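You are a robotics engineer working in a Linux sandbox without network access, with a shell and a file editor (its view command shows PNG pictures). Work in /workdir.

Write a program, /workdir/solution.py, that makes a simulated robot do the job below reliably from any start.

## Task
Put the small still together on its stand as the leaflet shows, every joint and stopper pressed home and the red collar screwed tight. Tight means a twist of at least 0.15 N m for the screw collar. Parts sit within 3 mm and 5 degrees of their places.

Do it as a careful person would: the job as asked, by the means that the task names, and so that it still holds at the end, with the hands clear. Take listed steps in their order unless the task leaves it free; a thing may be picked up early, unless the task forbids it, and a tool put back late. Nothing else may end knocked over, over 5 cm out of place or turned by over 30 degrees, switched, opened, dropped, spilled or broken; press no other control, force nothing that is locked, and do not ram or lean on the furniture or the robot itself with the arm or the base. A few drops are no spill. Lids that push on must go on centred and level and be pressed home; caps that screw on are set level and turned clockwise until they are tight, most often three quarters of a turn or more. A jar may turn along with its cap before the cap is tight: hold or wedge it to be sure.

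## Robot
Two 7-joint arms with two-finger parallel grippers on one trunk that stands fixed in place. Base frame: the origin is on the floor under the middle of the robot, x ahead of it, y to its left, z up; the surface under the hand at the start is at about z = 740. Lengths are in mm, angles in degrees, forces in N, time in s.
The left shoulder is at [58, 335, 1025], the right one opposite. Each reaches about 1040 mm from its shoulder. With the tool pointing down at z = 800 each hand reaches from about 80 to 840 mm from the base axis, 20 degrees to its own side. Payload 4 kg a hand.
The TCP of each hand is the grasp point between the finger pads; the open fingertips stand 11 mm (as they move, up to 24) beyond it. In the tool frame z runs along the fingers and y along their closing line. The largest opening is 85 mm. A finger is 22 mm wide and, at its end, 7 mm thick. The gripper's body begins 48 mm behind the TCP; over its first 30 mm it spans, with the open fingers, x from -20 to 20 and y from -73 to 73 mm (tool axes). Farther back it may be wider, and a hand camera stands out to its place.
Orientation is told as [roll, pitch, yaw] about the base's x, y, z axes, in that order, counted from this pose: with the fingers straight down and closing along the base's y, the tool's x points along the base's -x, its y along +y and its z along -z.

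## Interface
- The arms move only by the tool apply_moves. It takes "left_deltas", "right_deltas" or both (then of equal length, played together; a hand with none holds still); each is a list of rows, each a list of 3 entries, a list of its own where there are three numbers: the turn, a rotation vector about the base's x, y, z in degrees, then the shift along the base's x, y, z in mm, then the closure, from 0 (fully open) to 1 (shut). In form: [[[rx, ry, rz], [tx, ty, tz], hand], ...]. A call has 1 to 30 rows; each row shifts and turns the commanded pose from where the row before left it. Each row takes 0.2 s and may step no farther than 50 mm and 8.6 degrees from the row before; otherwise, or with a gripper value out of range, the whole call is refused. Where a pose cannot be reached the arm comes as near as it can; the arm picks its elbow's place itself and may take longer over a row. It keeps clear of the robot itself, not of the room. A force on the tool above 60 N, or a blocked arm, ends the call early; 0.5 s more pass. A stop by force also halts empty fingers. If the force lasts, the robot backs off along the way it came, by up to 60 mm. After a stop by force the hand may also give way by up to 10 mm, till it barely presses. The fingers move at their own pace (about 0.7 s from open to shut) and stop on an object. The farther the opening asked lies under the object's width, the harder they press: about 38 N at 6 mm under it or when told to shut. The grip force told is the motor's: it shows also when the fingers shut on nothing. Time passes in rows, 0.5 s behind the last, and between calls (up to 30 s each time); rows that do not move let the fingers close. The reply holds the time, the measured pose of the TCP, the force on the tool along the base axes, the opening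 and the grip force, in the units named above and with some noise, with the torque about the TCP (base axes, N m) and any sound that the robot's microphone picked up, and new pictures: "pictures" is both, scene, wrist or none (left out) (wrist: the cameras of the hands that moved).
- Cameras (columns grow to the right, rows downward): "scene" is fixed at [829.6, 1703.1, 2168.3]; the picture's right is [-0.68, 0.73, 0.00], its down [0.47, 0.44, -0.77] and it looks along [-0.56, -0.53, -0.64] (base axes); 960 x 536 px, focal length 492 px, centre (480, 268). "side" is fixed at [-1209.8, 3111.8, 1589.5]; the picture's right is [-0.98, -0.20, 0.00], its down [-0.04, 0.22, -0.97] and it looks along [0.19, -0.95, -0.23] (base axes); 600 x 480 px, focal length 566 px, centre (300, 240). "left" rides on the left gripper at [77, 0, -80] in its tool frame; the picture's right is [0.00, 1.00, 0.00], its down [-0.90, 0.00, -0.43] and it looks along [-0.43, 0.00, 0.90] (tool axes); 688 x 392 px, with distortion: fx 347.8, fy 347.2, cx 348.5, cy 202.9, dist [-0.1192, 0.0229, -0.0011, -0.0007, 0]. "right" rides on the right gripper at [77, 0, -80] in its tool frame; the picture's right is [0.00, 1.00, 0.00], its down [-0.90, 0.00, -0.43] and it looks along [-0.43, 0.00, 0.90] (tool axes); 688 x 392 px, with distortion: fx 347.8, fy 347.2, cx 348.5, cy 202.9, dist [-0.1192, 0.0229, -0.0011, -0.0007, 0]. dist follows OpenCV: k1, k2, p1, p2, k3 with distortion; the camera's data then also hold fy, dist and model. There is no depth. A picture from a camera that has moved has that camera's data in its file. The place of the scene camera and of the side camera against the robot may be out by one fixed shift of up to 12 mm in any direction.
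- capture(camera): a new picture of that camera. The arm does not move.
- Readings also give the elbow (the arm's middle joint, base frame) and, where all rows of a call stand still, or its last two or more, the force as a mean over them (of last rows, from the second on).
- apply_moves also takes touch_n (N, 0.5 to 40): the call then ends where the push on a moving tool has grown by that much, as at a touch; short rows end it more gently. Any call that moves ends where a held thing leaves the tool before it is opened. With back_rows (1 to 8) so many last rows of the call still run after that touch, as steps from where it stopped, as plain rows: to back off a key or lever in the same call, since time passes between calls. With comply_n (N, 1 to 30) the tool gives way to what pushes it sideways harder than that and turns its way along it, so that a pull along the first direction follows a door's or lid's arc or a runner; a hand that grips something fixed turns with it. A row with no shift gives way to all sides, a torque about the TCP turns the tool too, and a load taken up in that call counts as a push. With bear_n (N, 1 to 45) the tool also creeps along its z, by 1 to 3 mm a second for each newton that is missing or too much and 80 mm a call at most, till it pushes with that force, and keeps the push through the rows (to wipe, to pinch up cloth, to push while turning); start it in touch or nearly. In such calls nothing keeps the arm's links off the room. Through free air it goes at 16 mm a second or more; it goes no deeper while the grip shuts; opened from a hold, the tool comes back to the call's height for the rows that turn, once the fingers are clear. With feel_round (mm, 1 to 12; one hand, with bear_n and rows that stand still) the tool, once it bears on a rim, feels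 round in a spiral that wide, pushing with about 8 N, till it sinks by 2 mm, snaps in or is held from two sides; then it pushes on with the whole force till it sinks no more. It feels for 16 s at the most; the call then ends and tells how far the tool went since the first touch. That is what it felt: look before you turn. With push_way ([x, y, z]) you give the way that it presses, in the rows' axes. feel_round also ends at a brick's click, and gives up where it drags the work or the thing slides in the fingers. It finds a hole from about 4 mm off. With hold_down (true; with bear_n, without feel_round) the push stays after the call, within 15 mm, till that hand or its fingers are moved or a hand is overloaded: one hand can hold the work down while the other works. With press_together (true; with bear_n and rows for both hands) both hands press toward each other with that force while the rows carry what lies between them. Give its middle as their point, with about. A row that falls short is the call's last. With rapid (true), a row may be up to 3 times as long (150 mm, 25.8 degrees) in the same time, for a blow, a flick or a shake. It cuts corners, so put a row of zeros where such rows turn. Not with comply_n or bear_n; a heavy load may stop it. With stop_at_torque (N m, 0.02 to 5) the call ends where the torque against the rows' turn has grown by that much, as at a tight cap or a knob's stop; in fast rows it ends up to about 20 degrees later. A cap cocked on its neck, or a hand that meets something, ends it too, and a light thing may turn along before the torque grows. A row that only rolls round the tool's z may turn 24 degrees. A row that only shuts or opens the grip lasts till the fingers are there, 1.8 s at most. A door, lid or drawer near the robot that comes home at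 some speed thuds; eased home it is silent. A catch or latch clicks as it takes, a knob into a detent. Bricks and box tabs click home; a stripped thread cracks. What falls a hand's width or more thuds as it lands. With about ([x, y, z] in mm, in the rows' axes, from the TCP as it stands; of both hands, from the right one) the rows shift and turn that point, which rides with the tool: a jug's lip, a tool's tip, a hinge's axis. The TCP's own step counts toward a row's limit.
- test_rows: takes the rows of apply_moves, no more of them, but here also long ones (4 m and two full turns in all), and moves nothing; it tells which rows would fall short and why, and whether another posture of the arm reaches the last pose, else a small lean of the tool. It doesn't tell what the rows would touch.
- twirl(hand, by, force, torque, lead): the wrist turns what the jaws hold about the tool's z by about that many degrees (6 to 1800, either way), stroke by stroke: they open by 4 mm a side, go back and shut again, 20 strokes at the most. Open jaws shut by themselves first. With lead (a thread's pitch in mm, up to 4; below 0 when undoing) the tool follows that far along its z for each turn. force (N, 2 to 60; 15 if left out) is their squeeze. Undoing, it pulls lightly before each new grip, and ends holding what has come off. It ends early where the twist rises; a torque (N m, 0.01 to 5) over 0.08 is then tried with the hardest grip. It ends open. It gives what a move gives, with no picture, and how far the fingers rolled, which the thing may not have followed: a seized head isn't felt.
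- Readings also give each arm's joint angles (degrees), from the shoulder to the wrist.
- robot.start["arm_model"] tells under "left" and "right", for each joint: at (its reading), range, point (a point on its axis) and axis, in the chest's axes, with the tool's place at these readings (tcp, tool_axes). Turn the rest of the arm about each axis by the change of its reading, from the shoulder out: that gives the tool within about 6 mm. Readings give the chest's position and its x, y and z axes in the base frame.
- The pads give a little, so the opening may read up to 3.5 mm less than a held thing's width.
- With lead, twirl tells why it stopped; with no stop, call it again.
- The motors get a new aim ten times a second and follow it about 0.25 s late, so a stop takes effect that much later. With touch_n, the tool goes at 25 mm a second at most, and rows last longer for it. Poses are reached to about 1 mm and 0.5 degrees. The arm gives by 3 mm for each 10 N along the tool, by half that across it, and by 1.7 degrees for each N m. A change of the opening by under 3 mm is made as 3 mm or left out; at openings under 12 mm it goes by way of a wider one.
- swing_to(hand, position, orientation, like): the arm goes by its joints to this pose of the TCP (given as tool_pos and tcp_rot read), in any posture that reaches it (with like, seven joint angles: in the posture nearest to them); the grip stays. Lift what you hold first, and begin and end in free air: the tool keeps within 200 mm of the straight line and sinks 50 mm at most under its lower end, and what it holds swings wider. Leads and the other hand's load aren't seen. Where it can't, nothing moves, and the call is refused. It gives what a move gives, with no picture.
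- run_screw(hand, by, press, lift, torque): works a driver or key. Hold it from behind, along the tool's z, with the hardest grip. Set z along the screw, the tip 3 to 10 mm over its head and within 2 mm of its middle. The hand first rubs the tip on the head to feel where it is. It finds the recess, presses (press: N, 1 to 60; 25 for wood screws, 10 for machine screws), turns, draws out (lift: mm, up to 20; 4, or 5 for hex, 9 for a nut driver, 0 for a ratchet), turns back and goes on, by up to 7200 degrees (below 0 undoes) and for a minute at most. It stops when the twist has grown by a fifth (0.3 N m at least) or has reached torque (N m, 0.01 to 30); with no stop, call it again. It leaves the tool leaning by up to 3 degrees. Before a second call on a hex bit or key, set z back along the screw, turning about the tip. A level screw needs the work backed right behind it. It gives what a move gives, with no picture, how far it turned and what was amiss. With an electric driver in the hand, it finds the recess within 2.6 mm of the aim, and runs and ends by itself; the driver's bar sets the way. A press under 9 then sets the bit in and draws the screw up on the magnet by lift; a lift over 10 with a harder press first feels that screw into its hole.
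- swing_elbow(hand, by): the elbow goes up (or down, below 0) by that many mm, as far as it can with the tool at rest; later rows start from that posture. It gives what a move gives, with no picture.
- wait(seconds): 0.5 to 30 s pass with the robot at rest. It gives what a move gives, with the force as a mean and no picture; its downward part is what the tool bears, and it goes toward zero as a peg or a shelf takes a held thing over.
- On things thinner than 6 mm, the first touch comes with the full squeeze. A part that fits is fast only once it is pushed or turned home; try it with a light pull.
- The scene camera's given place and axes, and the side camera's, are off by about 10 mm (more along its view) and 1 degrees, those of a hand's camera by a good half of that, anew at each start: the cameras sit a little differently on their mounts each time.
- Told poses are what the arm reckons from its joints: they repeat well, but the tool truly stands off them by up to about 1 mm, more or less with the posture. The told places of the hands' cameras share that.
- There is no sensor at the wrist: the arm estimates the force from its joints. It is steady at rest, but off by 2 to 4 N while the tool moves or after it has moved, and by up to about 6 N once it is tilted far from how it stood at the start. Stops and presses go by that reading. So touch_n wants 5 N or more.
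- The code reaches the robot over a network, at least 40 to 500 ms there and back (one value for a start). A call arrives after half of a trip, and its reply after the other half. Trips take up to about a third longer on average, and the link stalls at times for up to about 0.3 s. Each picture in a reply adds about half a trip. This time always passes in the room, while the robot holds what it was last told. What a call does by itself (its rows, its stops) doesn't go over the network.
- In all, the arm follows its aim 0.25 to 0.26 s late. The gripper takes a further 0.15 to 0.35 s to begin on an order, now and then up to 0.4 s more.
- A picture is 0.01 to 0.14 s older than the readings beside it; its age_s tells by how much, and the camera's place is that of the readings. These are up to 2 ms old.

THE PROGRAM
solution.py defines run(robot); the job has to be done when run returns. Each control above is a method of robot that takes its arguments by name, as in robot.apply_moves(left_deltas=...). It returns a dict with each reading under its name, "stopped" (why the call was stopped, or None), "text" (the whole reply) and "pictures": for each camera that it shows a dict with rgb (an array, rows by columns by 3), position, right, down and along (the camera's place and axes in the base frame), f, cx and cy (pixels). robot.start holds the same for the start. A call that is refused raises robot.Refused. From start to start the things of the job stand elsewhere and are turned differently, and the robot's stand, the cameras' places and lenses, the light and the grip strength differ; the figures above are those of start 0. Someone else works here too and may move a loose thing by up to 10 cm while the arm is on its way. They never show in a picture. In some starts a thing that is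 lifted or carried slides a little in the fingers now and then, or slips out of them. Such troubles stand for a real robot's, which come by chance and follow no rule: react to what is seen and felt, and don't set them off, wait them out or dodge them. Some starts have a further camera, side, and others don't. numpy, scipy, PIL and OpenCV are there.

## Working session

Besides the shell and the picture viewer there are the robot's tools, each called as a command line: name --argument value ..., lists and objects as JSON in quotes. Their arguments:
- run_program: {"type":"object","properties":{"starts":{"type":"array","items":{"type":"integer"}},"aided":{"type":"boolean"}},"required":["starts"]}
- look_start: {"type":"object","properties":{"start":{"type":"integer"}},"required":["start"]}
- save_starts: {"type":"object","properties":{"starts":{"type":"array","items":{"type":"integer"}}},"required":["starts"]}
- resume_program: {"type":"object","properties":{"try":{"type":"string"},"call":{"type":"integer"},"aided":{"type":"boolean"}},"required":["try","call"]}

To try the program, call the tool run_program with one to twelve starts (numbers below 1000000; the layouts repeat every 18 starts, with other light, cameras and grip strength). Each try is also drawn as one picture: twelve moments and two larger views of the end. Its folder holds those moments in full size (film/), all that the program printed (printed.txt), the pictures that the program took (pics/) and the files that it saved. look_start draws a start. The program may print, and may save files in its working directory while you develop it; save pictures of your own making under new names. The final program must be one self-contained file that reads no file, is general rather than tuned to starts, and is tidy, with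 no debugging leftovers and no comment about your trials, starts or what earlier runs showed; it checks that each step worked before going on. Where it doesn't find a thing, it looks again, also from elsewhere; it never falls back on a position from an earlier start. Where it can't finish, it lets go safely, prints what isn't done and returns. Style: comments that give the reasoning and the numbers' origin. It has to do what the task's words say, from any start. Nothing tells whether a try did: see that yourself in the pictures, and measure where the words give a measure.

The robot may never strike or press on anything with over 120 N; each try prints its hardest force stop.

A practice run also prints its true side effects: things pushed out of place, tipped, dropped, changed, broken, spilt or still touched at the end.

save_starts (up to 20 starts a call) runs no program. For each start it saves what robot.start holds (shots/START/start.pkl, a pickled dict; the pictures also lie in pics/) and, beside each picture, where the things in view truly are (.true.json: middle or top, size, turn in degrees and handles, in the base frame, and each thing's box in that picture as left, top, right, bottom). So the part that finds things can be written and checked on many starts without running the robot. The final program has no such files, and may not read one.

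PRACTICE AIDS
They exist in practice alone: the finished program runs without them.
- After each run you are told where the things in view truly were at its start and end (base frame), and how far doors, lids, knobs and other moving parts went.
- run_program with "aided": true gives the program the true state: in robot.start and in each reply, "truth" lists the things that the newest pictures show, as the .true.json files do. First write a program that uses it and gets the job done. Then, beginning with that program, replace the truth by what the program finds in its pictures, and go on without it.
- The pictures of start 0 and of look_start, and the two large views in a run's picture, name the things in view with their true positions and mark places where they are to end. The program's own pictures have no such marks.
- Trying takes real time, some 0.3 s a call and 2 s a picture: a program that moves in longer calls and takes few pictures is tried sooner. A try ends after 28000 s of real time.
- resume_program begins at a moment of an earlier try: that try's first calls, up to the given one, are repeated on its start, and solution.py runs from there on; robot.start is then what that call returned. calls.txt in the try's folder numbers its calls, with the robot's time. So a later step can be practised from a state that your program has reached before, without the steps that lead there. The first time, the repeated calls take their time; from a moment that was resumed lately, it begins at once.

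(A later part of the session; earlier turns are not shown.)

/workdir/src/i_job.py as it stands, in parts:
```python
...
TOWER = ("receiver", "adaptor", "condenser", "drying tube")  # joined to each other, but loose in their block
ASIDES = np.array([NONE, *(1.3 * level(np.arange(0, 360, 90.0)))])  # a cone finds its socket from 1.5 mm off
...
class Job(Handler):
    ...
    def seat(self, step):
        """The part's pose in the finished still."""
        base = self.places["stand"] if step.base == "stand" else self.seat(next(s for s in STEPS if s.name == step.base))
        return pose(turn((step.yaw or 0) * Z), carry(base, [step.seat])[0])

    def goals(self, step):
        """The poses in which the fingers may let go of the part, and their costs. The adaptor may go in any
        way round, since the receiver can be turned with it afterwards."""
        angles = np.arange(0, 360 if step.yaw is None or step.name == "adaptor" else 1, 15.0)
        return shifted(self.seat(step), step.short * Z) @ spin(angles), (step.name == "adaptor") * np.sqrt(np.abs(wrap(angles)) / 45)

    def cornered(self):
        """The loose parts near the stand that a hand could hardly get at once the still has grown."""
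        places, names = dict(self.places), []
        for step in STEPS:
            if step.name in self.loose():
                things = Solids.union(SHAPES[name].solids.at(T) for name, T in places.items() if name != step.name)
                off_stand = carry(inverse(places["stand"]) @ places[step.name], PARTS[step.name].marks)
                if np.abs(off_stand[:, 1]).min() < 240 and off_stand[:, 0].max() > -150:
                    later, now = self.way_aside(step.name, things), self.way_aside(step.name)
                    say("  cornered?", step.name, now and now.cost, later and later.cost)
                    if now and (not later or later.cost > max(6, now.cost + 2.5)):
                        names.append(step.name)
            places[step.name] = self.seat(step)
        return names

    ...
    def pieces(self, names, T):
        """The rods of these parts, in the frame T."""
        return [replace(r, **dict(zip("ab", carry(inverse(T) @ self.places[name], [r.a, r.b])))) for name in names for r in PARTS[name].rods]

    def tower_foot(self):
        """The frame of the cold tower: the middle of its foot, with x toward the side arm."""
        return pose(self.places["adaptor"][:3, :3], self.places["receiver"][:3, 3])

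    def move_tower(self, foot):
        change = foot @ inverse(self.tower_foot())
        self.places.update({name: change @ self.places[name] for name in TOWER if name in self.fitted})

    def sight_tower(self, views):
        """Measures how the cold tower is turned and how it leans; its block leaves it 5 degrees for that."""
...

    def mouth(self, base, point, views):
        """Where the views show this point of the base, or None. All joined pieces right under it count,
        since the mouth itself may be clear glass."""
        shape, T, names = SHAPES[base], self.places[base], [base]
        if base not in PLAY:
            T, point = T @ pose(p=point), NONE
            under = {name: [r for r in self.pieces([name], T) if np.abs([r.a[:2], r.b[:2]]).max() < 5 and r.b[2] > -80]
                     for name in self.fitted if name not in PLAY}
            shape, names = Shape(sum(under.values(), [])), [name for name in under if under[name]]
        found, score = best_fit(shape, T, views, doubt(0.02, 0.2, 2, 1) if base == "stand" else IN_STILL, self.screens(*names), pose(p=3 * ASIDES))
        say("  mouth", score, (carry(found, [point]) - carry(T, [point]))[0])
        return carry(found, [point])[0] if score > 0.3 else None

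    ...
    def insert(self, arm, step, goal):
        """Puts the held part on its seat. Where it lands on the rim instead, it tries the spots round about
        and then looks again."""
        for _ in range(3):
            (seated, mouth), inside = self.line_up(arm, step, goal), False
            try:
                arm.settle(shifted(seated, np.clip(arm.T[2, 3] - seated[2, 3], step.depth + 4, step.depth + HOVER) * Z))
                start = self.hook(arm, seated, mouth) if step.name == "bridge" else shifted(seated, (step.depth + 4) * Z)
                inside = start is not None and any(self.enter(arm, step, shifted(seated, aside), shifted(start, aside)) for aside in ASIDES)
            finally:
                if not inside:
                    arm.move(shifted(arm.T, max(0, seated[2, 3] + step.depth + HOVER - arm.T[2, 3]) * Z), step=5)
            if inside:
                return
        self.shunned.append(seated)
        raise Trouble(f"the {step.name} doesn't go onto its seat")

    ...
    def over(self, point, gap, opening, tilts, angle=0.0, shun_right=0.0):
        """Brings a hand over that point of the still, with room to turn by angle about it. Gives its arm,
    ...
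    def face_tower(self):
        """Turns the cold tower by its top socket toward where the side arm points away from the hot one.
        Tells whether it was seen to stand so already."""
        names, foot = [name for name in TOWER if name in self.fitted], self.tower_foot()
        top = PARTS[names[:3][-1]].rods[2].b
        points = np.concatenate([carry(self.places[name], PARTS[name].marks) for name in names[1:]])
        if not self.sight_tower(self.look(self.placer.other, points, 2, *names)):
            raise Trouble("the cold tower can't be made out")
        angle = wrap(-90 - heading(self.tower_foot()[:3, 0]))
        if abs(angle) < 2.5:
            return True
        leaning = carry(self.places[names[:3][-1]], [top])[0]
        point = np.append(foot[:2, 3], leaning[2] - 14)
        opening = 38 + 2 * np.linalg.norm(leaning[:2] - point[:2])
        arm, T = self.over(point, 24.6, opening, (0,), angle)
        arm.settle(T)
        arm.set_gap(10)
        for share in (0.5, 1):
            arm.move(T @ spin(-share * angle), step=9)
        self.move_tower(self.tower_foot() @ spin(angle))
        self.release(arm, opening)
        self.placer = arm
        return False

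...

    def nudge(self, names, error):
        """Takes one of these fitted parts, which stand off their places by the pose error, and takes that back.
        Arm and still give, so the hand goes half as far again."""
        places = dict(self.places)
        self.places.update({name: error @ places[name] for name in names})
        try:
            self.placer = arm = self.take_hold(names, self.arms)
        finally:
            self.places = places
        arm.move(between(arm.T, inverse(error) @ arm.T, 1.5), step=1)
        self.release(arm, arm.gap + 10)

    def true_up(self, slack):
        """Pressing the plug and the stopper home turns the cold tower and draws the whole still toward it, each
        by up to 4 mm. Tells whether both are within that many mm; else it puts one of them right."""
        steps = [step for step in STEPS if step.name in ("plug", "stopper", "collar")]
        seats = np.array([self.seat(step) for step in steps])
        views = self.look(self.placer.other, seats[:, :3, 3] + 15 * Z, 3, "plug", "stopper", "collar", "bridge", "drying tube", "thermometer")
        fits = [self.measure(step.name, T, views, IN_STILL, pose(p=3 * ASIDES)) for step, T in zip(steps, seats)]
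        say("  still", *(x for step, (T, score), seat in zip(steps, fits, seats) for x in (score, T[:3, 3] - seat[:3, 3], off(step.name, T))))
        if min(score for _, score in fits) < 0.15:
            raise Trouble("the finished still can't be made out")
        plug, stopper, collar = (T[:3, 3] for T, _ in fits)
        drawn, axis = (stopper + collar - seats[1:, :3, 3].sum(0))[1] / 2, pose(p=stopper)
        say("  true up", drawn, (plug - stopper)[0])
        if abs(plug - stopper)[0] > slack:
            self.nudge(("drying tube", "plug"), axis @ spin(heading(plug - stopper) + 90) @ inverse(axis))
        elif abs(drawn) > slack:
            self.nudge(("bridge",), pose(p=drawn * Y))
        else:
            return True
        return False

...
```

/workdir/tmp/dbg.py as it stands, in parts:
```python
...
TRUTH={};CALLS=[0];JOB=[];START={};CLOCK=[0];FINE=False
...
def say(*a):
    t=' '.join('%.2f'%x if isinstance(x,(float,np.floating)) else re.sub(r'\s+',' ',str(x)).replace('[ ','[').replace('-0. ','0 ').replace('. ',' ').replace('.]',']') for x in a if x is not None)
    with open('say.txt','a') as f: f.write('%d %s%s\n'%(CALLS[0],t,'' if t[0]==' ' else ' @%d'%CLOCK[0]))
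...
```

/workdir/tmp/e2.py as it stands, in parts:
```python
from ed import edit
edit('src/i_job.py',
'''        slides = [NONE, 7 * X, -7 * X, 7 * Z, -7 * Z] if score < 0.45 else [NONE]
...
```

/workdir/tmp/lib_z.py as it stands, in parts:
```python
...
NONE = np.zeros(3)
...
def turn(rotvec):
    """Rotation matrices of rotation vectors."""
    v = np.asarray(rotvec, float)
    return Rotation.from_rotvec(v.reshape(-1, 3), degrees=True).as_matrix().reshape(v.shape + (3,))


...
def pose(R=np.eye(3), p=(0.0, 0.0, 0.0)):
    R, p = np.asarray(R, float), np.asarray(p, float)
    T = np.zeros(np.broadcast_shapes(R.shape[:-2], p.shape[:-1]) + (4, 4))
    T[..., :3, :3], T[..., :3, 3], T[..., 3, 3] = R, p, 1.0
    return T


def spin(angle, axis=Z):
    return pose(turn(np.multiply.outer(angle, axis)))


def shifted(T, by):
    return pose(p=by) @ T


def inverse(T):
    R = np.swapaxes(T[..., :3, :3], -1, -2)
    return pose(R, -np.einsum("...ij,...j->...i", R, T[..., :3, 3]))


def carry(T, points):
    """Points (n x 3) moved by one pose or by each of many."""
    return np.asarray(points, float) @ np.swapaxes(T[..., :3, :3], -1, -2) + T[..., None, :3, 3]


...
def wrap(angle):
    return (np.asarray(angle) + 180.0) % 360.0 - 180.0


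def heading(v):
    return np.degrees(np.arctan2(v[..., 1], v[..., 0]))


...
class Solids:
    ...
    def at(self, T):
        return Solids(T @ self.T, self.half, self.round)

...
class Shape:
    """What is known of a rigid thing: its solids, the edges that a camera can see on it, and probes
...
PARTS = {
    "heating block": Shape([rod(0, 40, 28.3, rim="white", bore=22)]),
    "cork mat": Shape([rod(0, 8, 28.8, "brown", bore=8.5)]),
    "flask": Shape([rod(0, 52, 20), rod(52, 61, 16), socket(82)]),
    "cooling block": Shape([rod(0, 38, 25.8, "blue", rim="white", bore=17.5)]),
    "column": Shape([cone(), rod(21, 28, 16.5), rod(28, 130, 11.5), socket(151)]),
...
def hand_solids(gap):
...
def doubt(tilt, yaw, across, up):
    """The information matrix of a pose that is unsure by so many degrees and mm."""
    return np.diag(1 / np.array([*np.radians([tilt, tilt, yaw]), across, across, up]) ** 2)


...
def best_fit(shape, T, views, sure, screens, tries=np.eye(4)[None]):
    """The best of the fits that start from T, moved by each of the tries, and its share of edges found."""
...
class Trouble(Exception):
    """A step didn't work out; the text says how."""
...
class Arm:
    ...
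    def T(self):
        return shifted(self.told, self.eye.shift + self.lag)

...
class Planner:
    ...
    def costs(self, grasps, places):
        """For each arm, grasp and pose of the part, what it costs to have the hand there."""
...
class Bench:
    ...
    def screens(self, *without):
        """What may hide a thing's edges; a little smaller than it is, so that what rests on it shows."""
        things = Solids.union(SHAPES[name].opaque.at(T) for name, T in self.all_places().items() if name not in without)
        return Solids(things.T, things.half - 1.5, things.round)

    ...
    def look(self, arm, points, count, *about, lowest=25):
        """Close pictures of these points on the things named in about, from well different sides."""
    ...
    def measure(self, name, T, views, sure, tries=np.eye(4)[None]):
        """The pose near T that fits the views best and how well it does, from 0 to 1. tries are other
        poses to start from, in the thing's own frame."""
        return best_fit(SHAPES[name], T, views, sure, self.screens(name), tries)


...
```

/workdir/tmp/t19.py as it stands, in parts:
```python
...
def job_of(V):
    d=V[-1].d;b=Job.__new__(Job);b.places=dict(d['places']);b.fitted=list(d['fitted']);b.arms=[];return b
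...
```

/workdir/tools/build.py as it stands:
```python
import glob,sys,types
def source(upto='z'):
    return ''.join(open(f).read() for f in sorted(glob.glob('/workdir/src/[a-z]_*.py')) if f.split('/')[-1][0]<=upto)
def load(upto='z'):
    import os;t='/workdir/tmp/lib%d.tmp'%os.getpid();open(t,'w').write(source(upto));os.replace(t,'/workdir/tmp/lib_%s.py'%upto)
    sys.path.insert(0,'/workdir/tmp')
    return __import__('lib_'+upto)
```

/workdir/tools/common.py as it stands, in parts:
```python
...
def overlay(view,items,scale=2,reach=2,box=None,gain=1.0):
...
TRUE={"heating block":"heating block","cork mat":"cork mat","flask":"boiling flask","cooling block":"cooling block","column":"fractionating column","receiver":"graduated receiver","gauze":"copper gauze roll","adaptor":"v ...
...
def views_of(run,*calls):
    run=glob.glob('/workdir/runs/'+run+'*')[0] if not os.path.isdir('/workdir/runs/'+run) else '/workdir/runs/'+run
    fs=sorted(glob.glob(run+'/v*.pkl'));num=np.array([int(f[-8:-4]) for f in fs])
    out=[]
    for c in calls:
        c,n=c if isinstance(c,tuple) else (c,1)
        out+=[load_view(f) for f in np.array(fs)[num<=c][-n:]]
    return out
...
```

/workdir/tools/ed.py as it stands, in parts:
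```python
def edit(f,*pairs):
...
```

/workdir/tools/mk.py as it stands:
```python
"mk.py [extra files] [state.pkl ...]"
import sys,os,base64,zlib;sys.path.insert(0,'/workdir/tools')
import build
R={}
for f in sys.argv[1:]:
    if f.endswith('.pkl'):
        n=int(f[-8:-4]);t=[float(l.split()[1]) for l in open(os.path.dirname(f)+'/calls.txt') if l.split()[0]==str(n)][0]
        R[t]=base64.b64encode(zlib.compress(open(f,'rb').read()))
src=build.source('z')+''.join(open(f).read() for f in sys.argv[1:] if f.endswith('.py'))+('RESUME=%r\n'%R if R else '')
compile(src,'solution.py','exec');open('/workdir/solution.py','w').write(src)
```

```bash
cd /workdir && cat > tmp/t22.py <<'E'
exec(open('tmp/t19.py').read().split('E=[]')[0])
E=[];ims=[]
nip=Shape([r for r in PARTS['condenser'].rods if r.a[0]>10])
for d in sorted(glob.glob('runs/01[5678]_*')):
    L=open(d+'/say.txt').read().split('\n');run=d[5:]
    c=[i for i,l in enumerate(L) if re.match(r'\d+ condenser (left|right) True',l)]
    if not c: continue
    h=[l for l in L[c[-1]:] if '  held' in l]
    if not h: continue
    call=int(h[0].split()[0]);B=views_of(run,(call,3));j=job_of(B)
    yc=B[-1].d['truth'][TRUE['condenser']]['yaw']+90
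    arm=[a for a in B[0].d['arms'] if a[3]=='condenser'][0];T=arm[0]@arm[4]
    for v in B[1:]:
        v.other_arm=hand_solids(arm[2]).at(arm[0])
    axes,roll=block_diag(arm[0][:3,:3],arm[0][:3,:3]),np.append(T[:3,2],NONE)*np.radians(4)
    def sure(*spread):
        spread=axes@np.diag(np.append(np.radians(spread[:3]),spread[3:])**2)@axes.T
        return np.linalg.inv(spread+np.outer(roll,roll))
    f,s=j.measure('condenser',T,B,sure(0.25,0.4,0.25,2,2,2),spin(np.array([0,5,-5.0])))
    f,s=j.measure('condenser',f,B[1:],sure(0.25,0.4,0.25,2,2,2))
    e=[wrap(heading(f[:3,0])-yc)]
    for V in (B[1:],B):
        g,s2=best_fit(nip,f,V,doubt(0.2,1,2,0.7),j.screens('condenser'),spin(np.arange(-9,10,4.5)))
        e+=[wrap(heading(f[:3,0])+heading(carry(inverse(f)@g,[nip.middle])[0])-yc),s2]
    E.append(e)
    if np.abs(np.array(e)[[0,1,3]]).max()>1.9:
        print(run,np.round(e,2),flush=True)
        if abs(e[0])>2.4 and len(ims)<3: ims.append(np.vstack([overlay(v,[(PARTS['condenser'],f)],4,box=(carry(f,[(8,0,55)])[0],60,330),gain=1.2) for v in B]))
E=np.array(E,float);print(len(E),E.mean(0),E.std(0),np.abs(E).max(0))
if ims: cv2.imwrite('tmp/m.png',np.hstack(ims))
E
timeout 570 python tmp/t22.py
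```

```text
015_start31 [0.96 0.28 0.51 3.41 0.49]
016_start40 [-1.93 -1.44  0.54 -1.41  0.37]
016_start43 [-1.07 -0.51  0.5  -2.23  0.43]
016_start45 [-1.49 -1.51  0.53 -3.6   0.4 ]
017_start55 [0.38 1.44 0.65 1.93 0.55]
017_start57 [-4.57 -3.07  0.4  -3.04  0.31]
018_start75 [-1.94 -2.21  0.38 -2.21  0.31]
018_start80 [-1.27 -1.64  0.43 -3.92  0.37]
018_start88 [1.26 1.35 0.45 2.03 0.41]
34 [-0.36 -0.08  0.54 -0.27  0.46] [1.17 1.02 0.1  1.51 0.09] [4.57 3.07 0.68 3.92 0.63]
```

```bash
cd /workdir && grep -n "def attempt" src/i_job.py && PYTHONPATH=tools python - <<'E'
from ed import edit
edit('src/i_job.py',
('''    def goals(self, step):''','''    def cornered(self):'''),
'''    def goals(self, step):
        """The poses in which the fingers may let go of the part, and their costs. The adaptor may go in any
        way round, since the receiver can be turned with it afterwards; the condenser has to match it."""
        angles = np.arange(0, 360 if step.yaw is None or step.name == "adaptor" else 1, 15.0)
        if step.name == "condenser":
            angles += heading(self.places["adaptor"][:3, 0]) + 90
        return shifted(self.seat(step), step.short * Z) @ spin(angles), (step.name == "adaptor") * np.sqrt(np.abs(wrap(angles)) / 45)

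''',
'''        if not self.sight_tower(self.look(self.placer.other, points, 2, *names)):
            raise Trouble("the cold tower can't be made out")
''',
'''        views = self.look(self.placer.other, points, 2, *names)
        if not self.sight_tower(views):
            raise Trouble("the cold tower can't be made out")
        self.sight_side_arm(views)
''',
'''    def mouth(self, base, point, views):''',
'''    def sight_side_arm(self, views):
        """What stands on the side arm tells the tower's heading best, but has too few edges to count in the
        fit of the whole; so it is fitted by itself."""
        names, foot = [name for name in TOWER if name in self.fitted], self.tower_foot()
        side = Shape([r for r in self.pieces(names, foot) if min(r.a[0], r.b[0]) > 40])
        found, score = best_fit(side, foot, views, doubt(0.2, 1, 3, 0.7), self.screens(*names), spin(np.arange(-9, 10, 3.0)))
        if score > 0.3:
            self.move_tower(foot @ spin(heading(carry(inverse(foot) @ found, [side.middle])[0])))
        say("  side arm", score, heading(self.tower_foot()[:3, 0]), TRUTH.get("vent adaptor", {}).get("yaw"))

    def mouth(self, base, point, views):''',
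('''    def nudge(self, names, error):''','''        places = dict(self.places)'''),
'''    def nudge(self, names, error, times=1.0):
        """Takes one of these fitted parts, which stand off their places by the pose error, and takes that back
        so many times over."""
''',
'''inverse(error) @ arm.T, 1.5), step=1)''','''inverse(error) @ arm.T, times), step=1)''',
'''        elif abs(drawn) > slack:
            self.nudge(("bridge",), pose(p=drawn * Y))
''',
'''        elif abs(drawn) > slack + 0.8:
            # Under its own weight the still settles 1 to 2 mm that way, and it springs back by a third of a push.
            self.nudge(("bridge",), pose(p=drawn * Y), 1.5)
''',
'''Tells whether both are within that many mm; else it puts one of them right."""''',
'''Tells whether both are within about that many mm; else it puts one of them right."""''',
'''        """Puts the held part on its seat. Where it lands on the rim instead, it tries the spots round about
        and then looks again."""
        for _ in range(3):
''',
'''        """Puts the held part on its seat. Where it lands on the rim instead, it tries the spots round about,
        and then looks again and tries spots farther out."""
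        for asides in (ASIDES, 2 * ASIDES, 2 * ASIDES @ turn(45 * Z)):
''',
'''shifted(start, aside)) for aside in ASIDES)''','''shifted(start, aside)) for aside in asides)''')
E
grep -c "low" /dev/null; for d in runs/01[678]_*; do awk -v d=$d '/ (left|right) (True|False)/{if(n>4)print d,name,n,m; name=$2" "$3;n=0;m=0} /  low /{n++} /  ->/{m++}' $d/say.txt; done
```

```text
595:    def attempt(self, step):
0
runs/016_start38 cork mat 8 2
runs/016_start38 plug right 16 4
runs/016_start38 thermometer right 16 4
runs/016_start45 bridge right 8 1
runs/016_start45 plug right 16 4
runs/016_start50 cork mat 8 2
runs/016_start51 bridge left 5 1
runs/016_start51 bush right 5 1
runs/016_start52 bridge right 5 1
runs/016_start52 bush right 5 1
runs/016_start52 thermometer right 16 4
runs/016_start52 thermometer right 16 4
runs/017_start54 plug right 10 2
runs/017_start69 bridge left 5 1
runs/018_start80 receiver right 5 1
runs/018_start80 adaptor right 12 3
runs/018_start80 drying tube 6 1
runs/018_start80 bush right 9 2
```

```bash
cd /workdir && cat tools/fake.py | head -80; (timeout 500 python tools/fake.py 3 > tmp/f3.txt 2>&1 & timeout 500 python tools/fake.py 8 > tmp/f8.txt 2>&1; wait); tail -5 tmp/f3.txt tmp/f8.txt
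```

```text
"A robot without physics or pictures, to catch errors in the planning and bookkeeping."
import sys;sys.path.insert(0,'/workdir/tools')
import os
os.environ['OPENBLAS_NUM_THREADS']='1'
import build,pickle,time,numpy as np,re
np.set_printoptions(precision=1,suppress=True,linewidth=200)
L=build.load('x');globals().update({k:v for k,v in vars(L).items() if k[0]!='_'})
VERBOSE='-v' in sys.argv
def say(*a):
    if VERBOSE or not str(a[0]).startswith('  ') or 'cornered' in str(a[0]): print(' '.join('%.1f'%x if isinstance(x,(float,np.floating)) else str(x) for x in a if x is not None),flush=True)
L.say=say;L.off=lambda *a:None
class Fake:
    class Refused(Exception): pass
    def __init__(s,n):
        s.start=pickle.load(open(f'/workdir/shots/{n}/start.pkl','rb'));s.r=dict(s.start);s.kin={k:Kinematics(s.start,k) for k in SIDES};s.t=0;s.calls=0;s.pics=0;s.job=None;s.width={k:0 for k in SIDES}
        for k in SIDES: s.put(k,np.array(s.r[k+'_joint angles']))
    def put(s,k,q):
        T=s.kin[k].forward(q)[0];s.r.update({k+'_joint angles':q,k+'_tool_pos':T[:3,3],k+'_tcp_rot':told_angles(T),'stopped':None,'text':''});s.calls+=1;return dict(s.r)
    def swing_to(s,hand,position,orientation,like):
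        T=pose(Rotation.from_euler('xyz',orientation,degrees=True).as_matrix()@TOOL_DOWN,position);q=s.kin[hand].follow(np.array(like),T)[0]
        s.t+=1.2+np.abs(q-s.r[hand+'_joint angles']).max()/28;return s.put(hand,q)
    def apply_moves(s,left_deltas=None,right_deltas=None,**o):
        k='left' if left_deltas else 'right';q=np.array(s.r[k+'_joint angles']);T=s.kin[k].forward(q)[0];assert len(left_deltas or right_deltas)<=30
        for r,t,c in left_deltas or right_deltas:
            assert np.linalg.norm(t)<=50 and np.linalg.norm(r)<=8.6
            T=pose(turn(r)@T[:3,:3],T[:3,3]+t);q,ok=s.kin[k].follow(q,T);s.t+=0.2
            if not ok: print('!! row falls short',k,q)
        g=85*(1-c)
        if g>s.width[k]+1 and s.job.arms[k=='right'].holds is None and s.r[k+'_finger_gap']==s.width[k]: s.width[k]=0
        s.r[k+'_finger_gap']=max(g,s.width[k]);s.r[k+'_grip_force']=30*(s.width[k]>g);s.t+=0.7;return s.put(k,q)
    def twirl(s,hand,**k): return {**s.put(hand,np.array(s.r[hand+'_joint angles'])),'stopped':'twist','fingers rolled':3,'strokes':1}
def poses_of(n):
    return dict(pickle.load(open('/workdir/tmp/poses2.pkl','rb'))[n])
def play(n):
    r=Fake(n);j=r.job=Job(r);F=poses_of(n)
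    j.places={k:(at_rest(k,T,F['stand'][2,3]) if k in PARTS else T) for k,T in F.items() if T is not None};j.room=room_round(F['stand'][:3,3])
    def view(a): r.pics+=1;return type('V',(),{'eye':a.eye})
    Arm.view=view;L.best_fit=lambda shape,T,*a,**k:(T,0.8);Arm.press=lambda a,*x:setattr(a,"heard",a.heard+1)
    lower=Job.lower
    def l2(arm,T,*a,**k):
        h=lower(j,arm,T,*a,**k)
        if h<0: arm.move(T);h=0
        return h
    j.lower=l2;j.get_to_know=lambda:None;j.inspect=lambda name:None
    pick=Job.pick
    def p2(s,name,move):
        move.arm.set_gap(move.grasp.opening);r.width[move.arm.side]=move.grasp.width
        try: pick(s,name,move)
        except Trouble: r.width[move.arm.side]=0;raise
    sg=Arm.set_gap
    def th(names,arms,*o):
        def sg2(a,gap):
            sg(a,gap)
        plan=Planner.move
        def mv(pl,*a,**k):
            m=plan(pl,*a,**k)
            if m: j._m=m
            return m
        Planner.move=mv
        def sg2(a,gap):
            if hasattr(j,'_m') and a is j._m.arm and gap<j._m.grasp.width: r.width[a.side]=j._m.grasp.width
            sg(a,gap)
        Arm.set_gap=sg2
        try: return Job.take_hold(j,names,arms,*o)
        finally: Planner.move=plan;Arm.set_gap=sg;j.__dict__.pop('_m',None)
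    j.take_hold=th
    rel=Job.release
    def r2(arm,opening):
        r.width[arm.side]=0;rel(j,arm,opening)
    j.release=r2
    j.pick=lambda name,move:p2(j,name,move)
    return r,j
if __name__=='__main__':
  for n in [int(a) for a in sys.argv[1:] if a[0]!='-']:
    r,j=play(n);t0=time.time();print('== layout',n);j.prepare()
    for st in STEPS:
        try: j.do(st)
        except Trouble as e:
            print('!!',st.name,repr(e));j.places[st.name]=j.seat(st);j.fitted.append(st.name)
            for a in j.arms: a.holds=None;r.width[a.side]=0tail: option used in invalid context -- 5
```

```bash
cd /workdir && tail -n 6 tmp/f3.txt; tail -n 6 tmp/f8.txt; sed -n '80,100p' tools/fake.py
```

```text
    self.sight_side_arm(views)
    ~~~~~~~~~~~~~~~~~~~^^^^^^^
  File "/workdir/tmp/lib_x.py", line 1943, in sight_side_arm
    say("  side arm", score, heading(self.tower_foot()[:3, 0]), TRUTH.get("vent adaptor", {}).get("yaw"))
                                                                ^^^^^
NameError: name 'TRUTH' is not defined. Did you mean: 'TOUCH'?
    self.sight_side_arm(views)
    ~~~~~~~~~~~~~~~~~~~^^^^^^^
  File "/workdir/tmp/lib_x.py", line 1943, in sight_side_arm
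    say("  side arm", score, heading(self.tower_foot()[:3, 0]), TRUTH.get("vent adaptor", {}).get("yaw"))
                                                                ^^^^^
NameError: name 'TRUTH' is not defined. Did you mean: 'TOUCH'?
            for a in j.arms: a.holds=None;r.width[a.side]=0
    for err in (pose(p=(0,-2.5,0)),'turn',None):
        def meas(name,T,*a,**k):
            if err is None: return T,0.8
            if isinstance(err,str): return (shifted(T,3*X) if name=='plug' else T),0.8
            return err@T,0.8
        j.measure=meas
        try: print('true_up',j.true_up(1.5))
        except Trouble as e: print('!! true_up',repr(e))
    j.stand_back()
    print('robot %.0f s, %d calls, %d pics, cpu %.0f'%(r.t,r.calls,r.pics,time.time()-t0))
```

```bash
cd /workdir && sed -i 's/L.say=say;L.off=lambda \*a:None/L.say=say;L.off=lambda *a:None;L.TRUTH={}/' tools/fake.py && (timeout 500 python tools/fake.py 3 > tmp/f3.txt 2>&1 & timeout 500 python tools/fake.py 8 > tmp/f8.txt 2>&1; wait); tail -n 6 tmp/f3.txt; tail -n 6 tmp/f8.txt; grep -c '!!' tmp/f3.txt tmp/f8.txt; python tools/mk.py tmp/dbg.py; rm -rf tmp/src_021; cp -r src tmp/src_021
```

```text
collar right True 2.4 [ 545.   -28.9 1037.9] -120.0 tilts 15.0 15.0
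thermometer right True 0.7 [ 545.   -28.9 1003.4] -105.0 tilts 14.4 15.0
true_up False
true_up False
true_up True
robot 1333 s, 612 calls, 124 pics, cpu 79
collar right True 2.6 [ 543.9   71.7 1037.7] -45.0 tilts 15.0 15.0
thermometer right True 1.2 [ 543.9   71.7 1003.2] 165.0 tilts 15.0 15.0
true_up False
true_up False
true_up True
robot 1291 s, 589 calls, 119 pics, cpu 82
tmp/f3.txt:0
tmp/f8.txt:0
```

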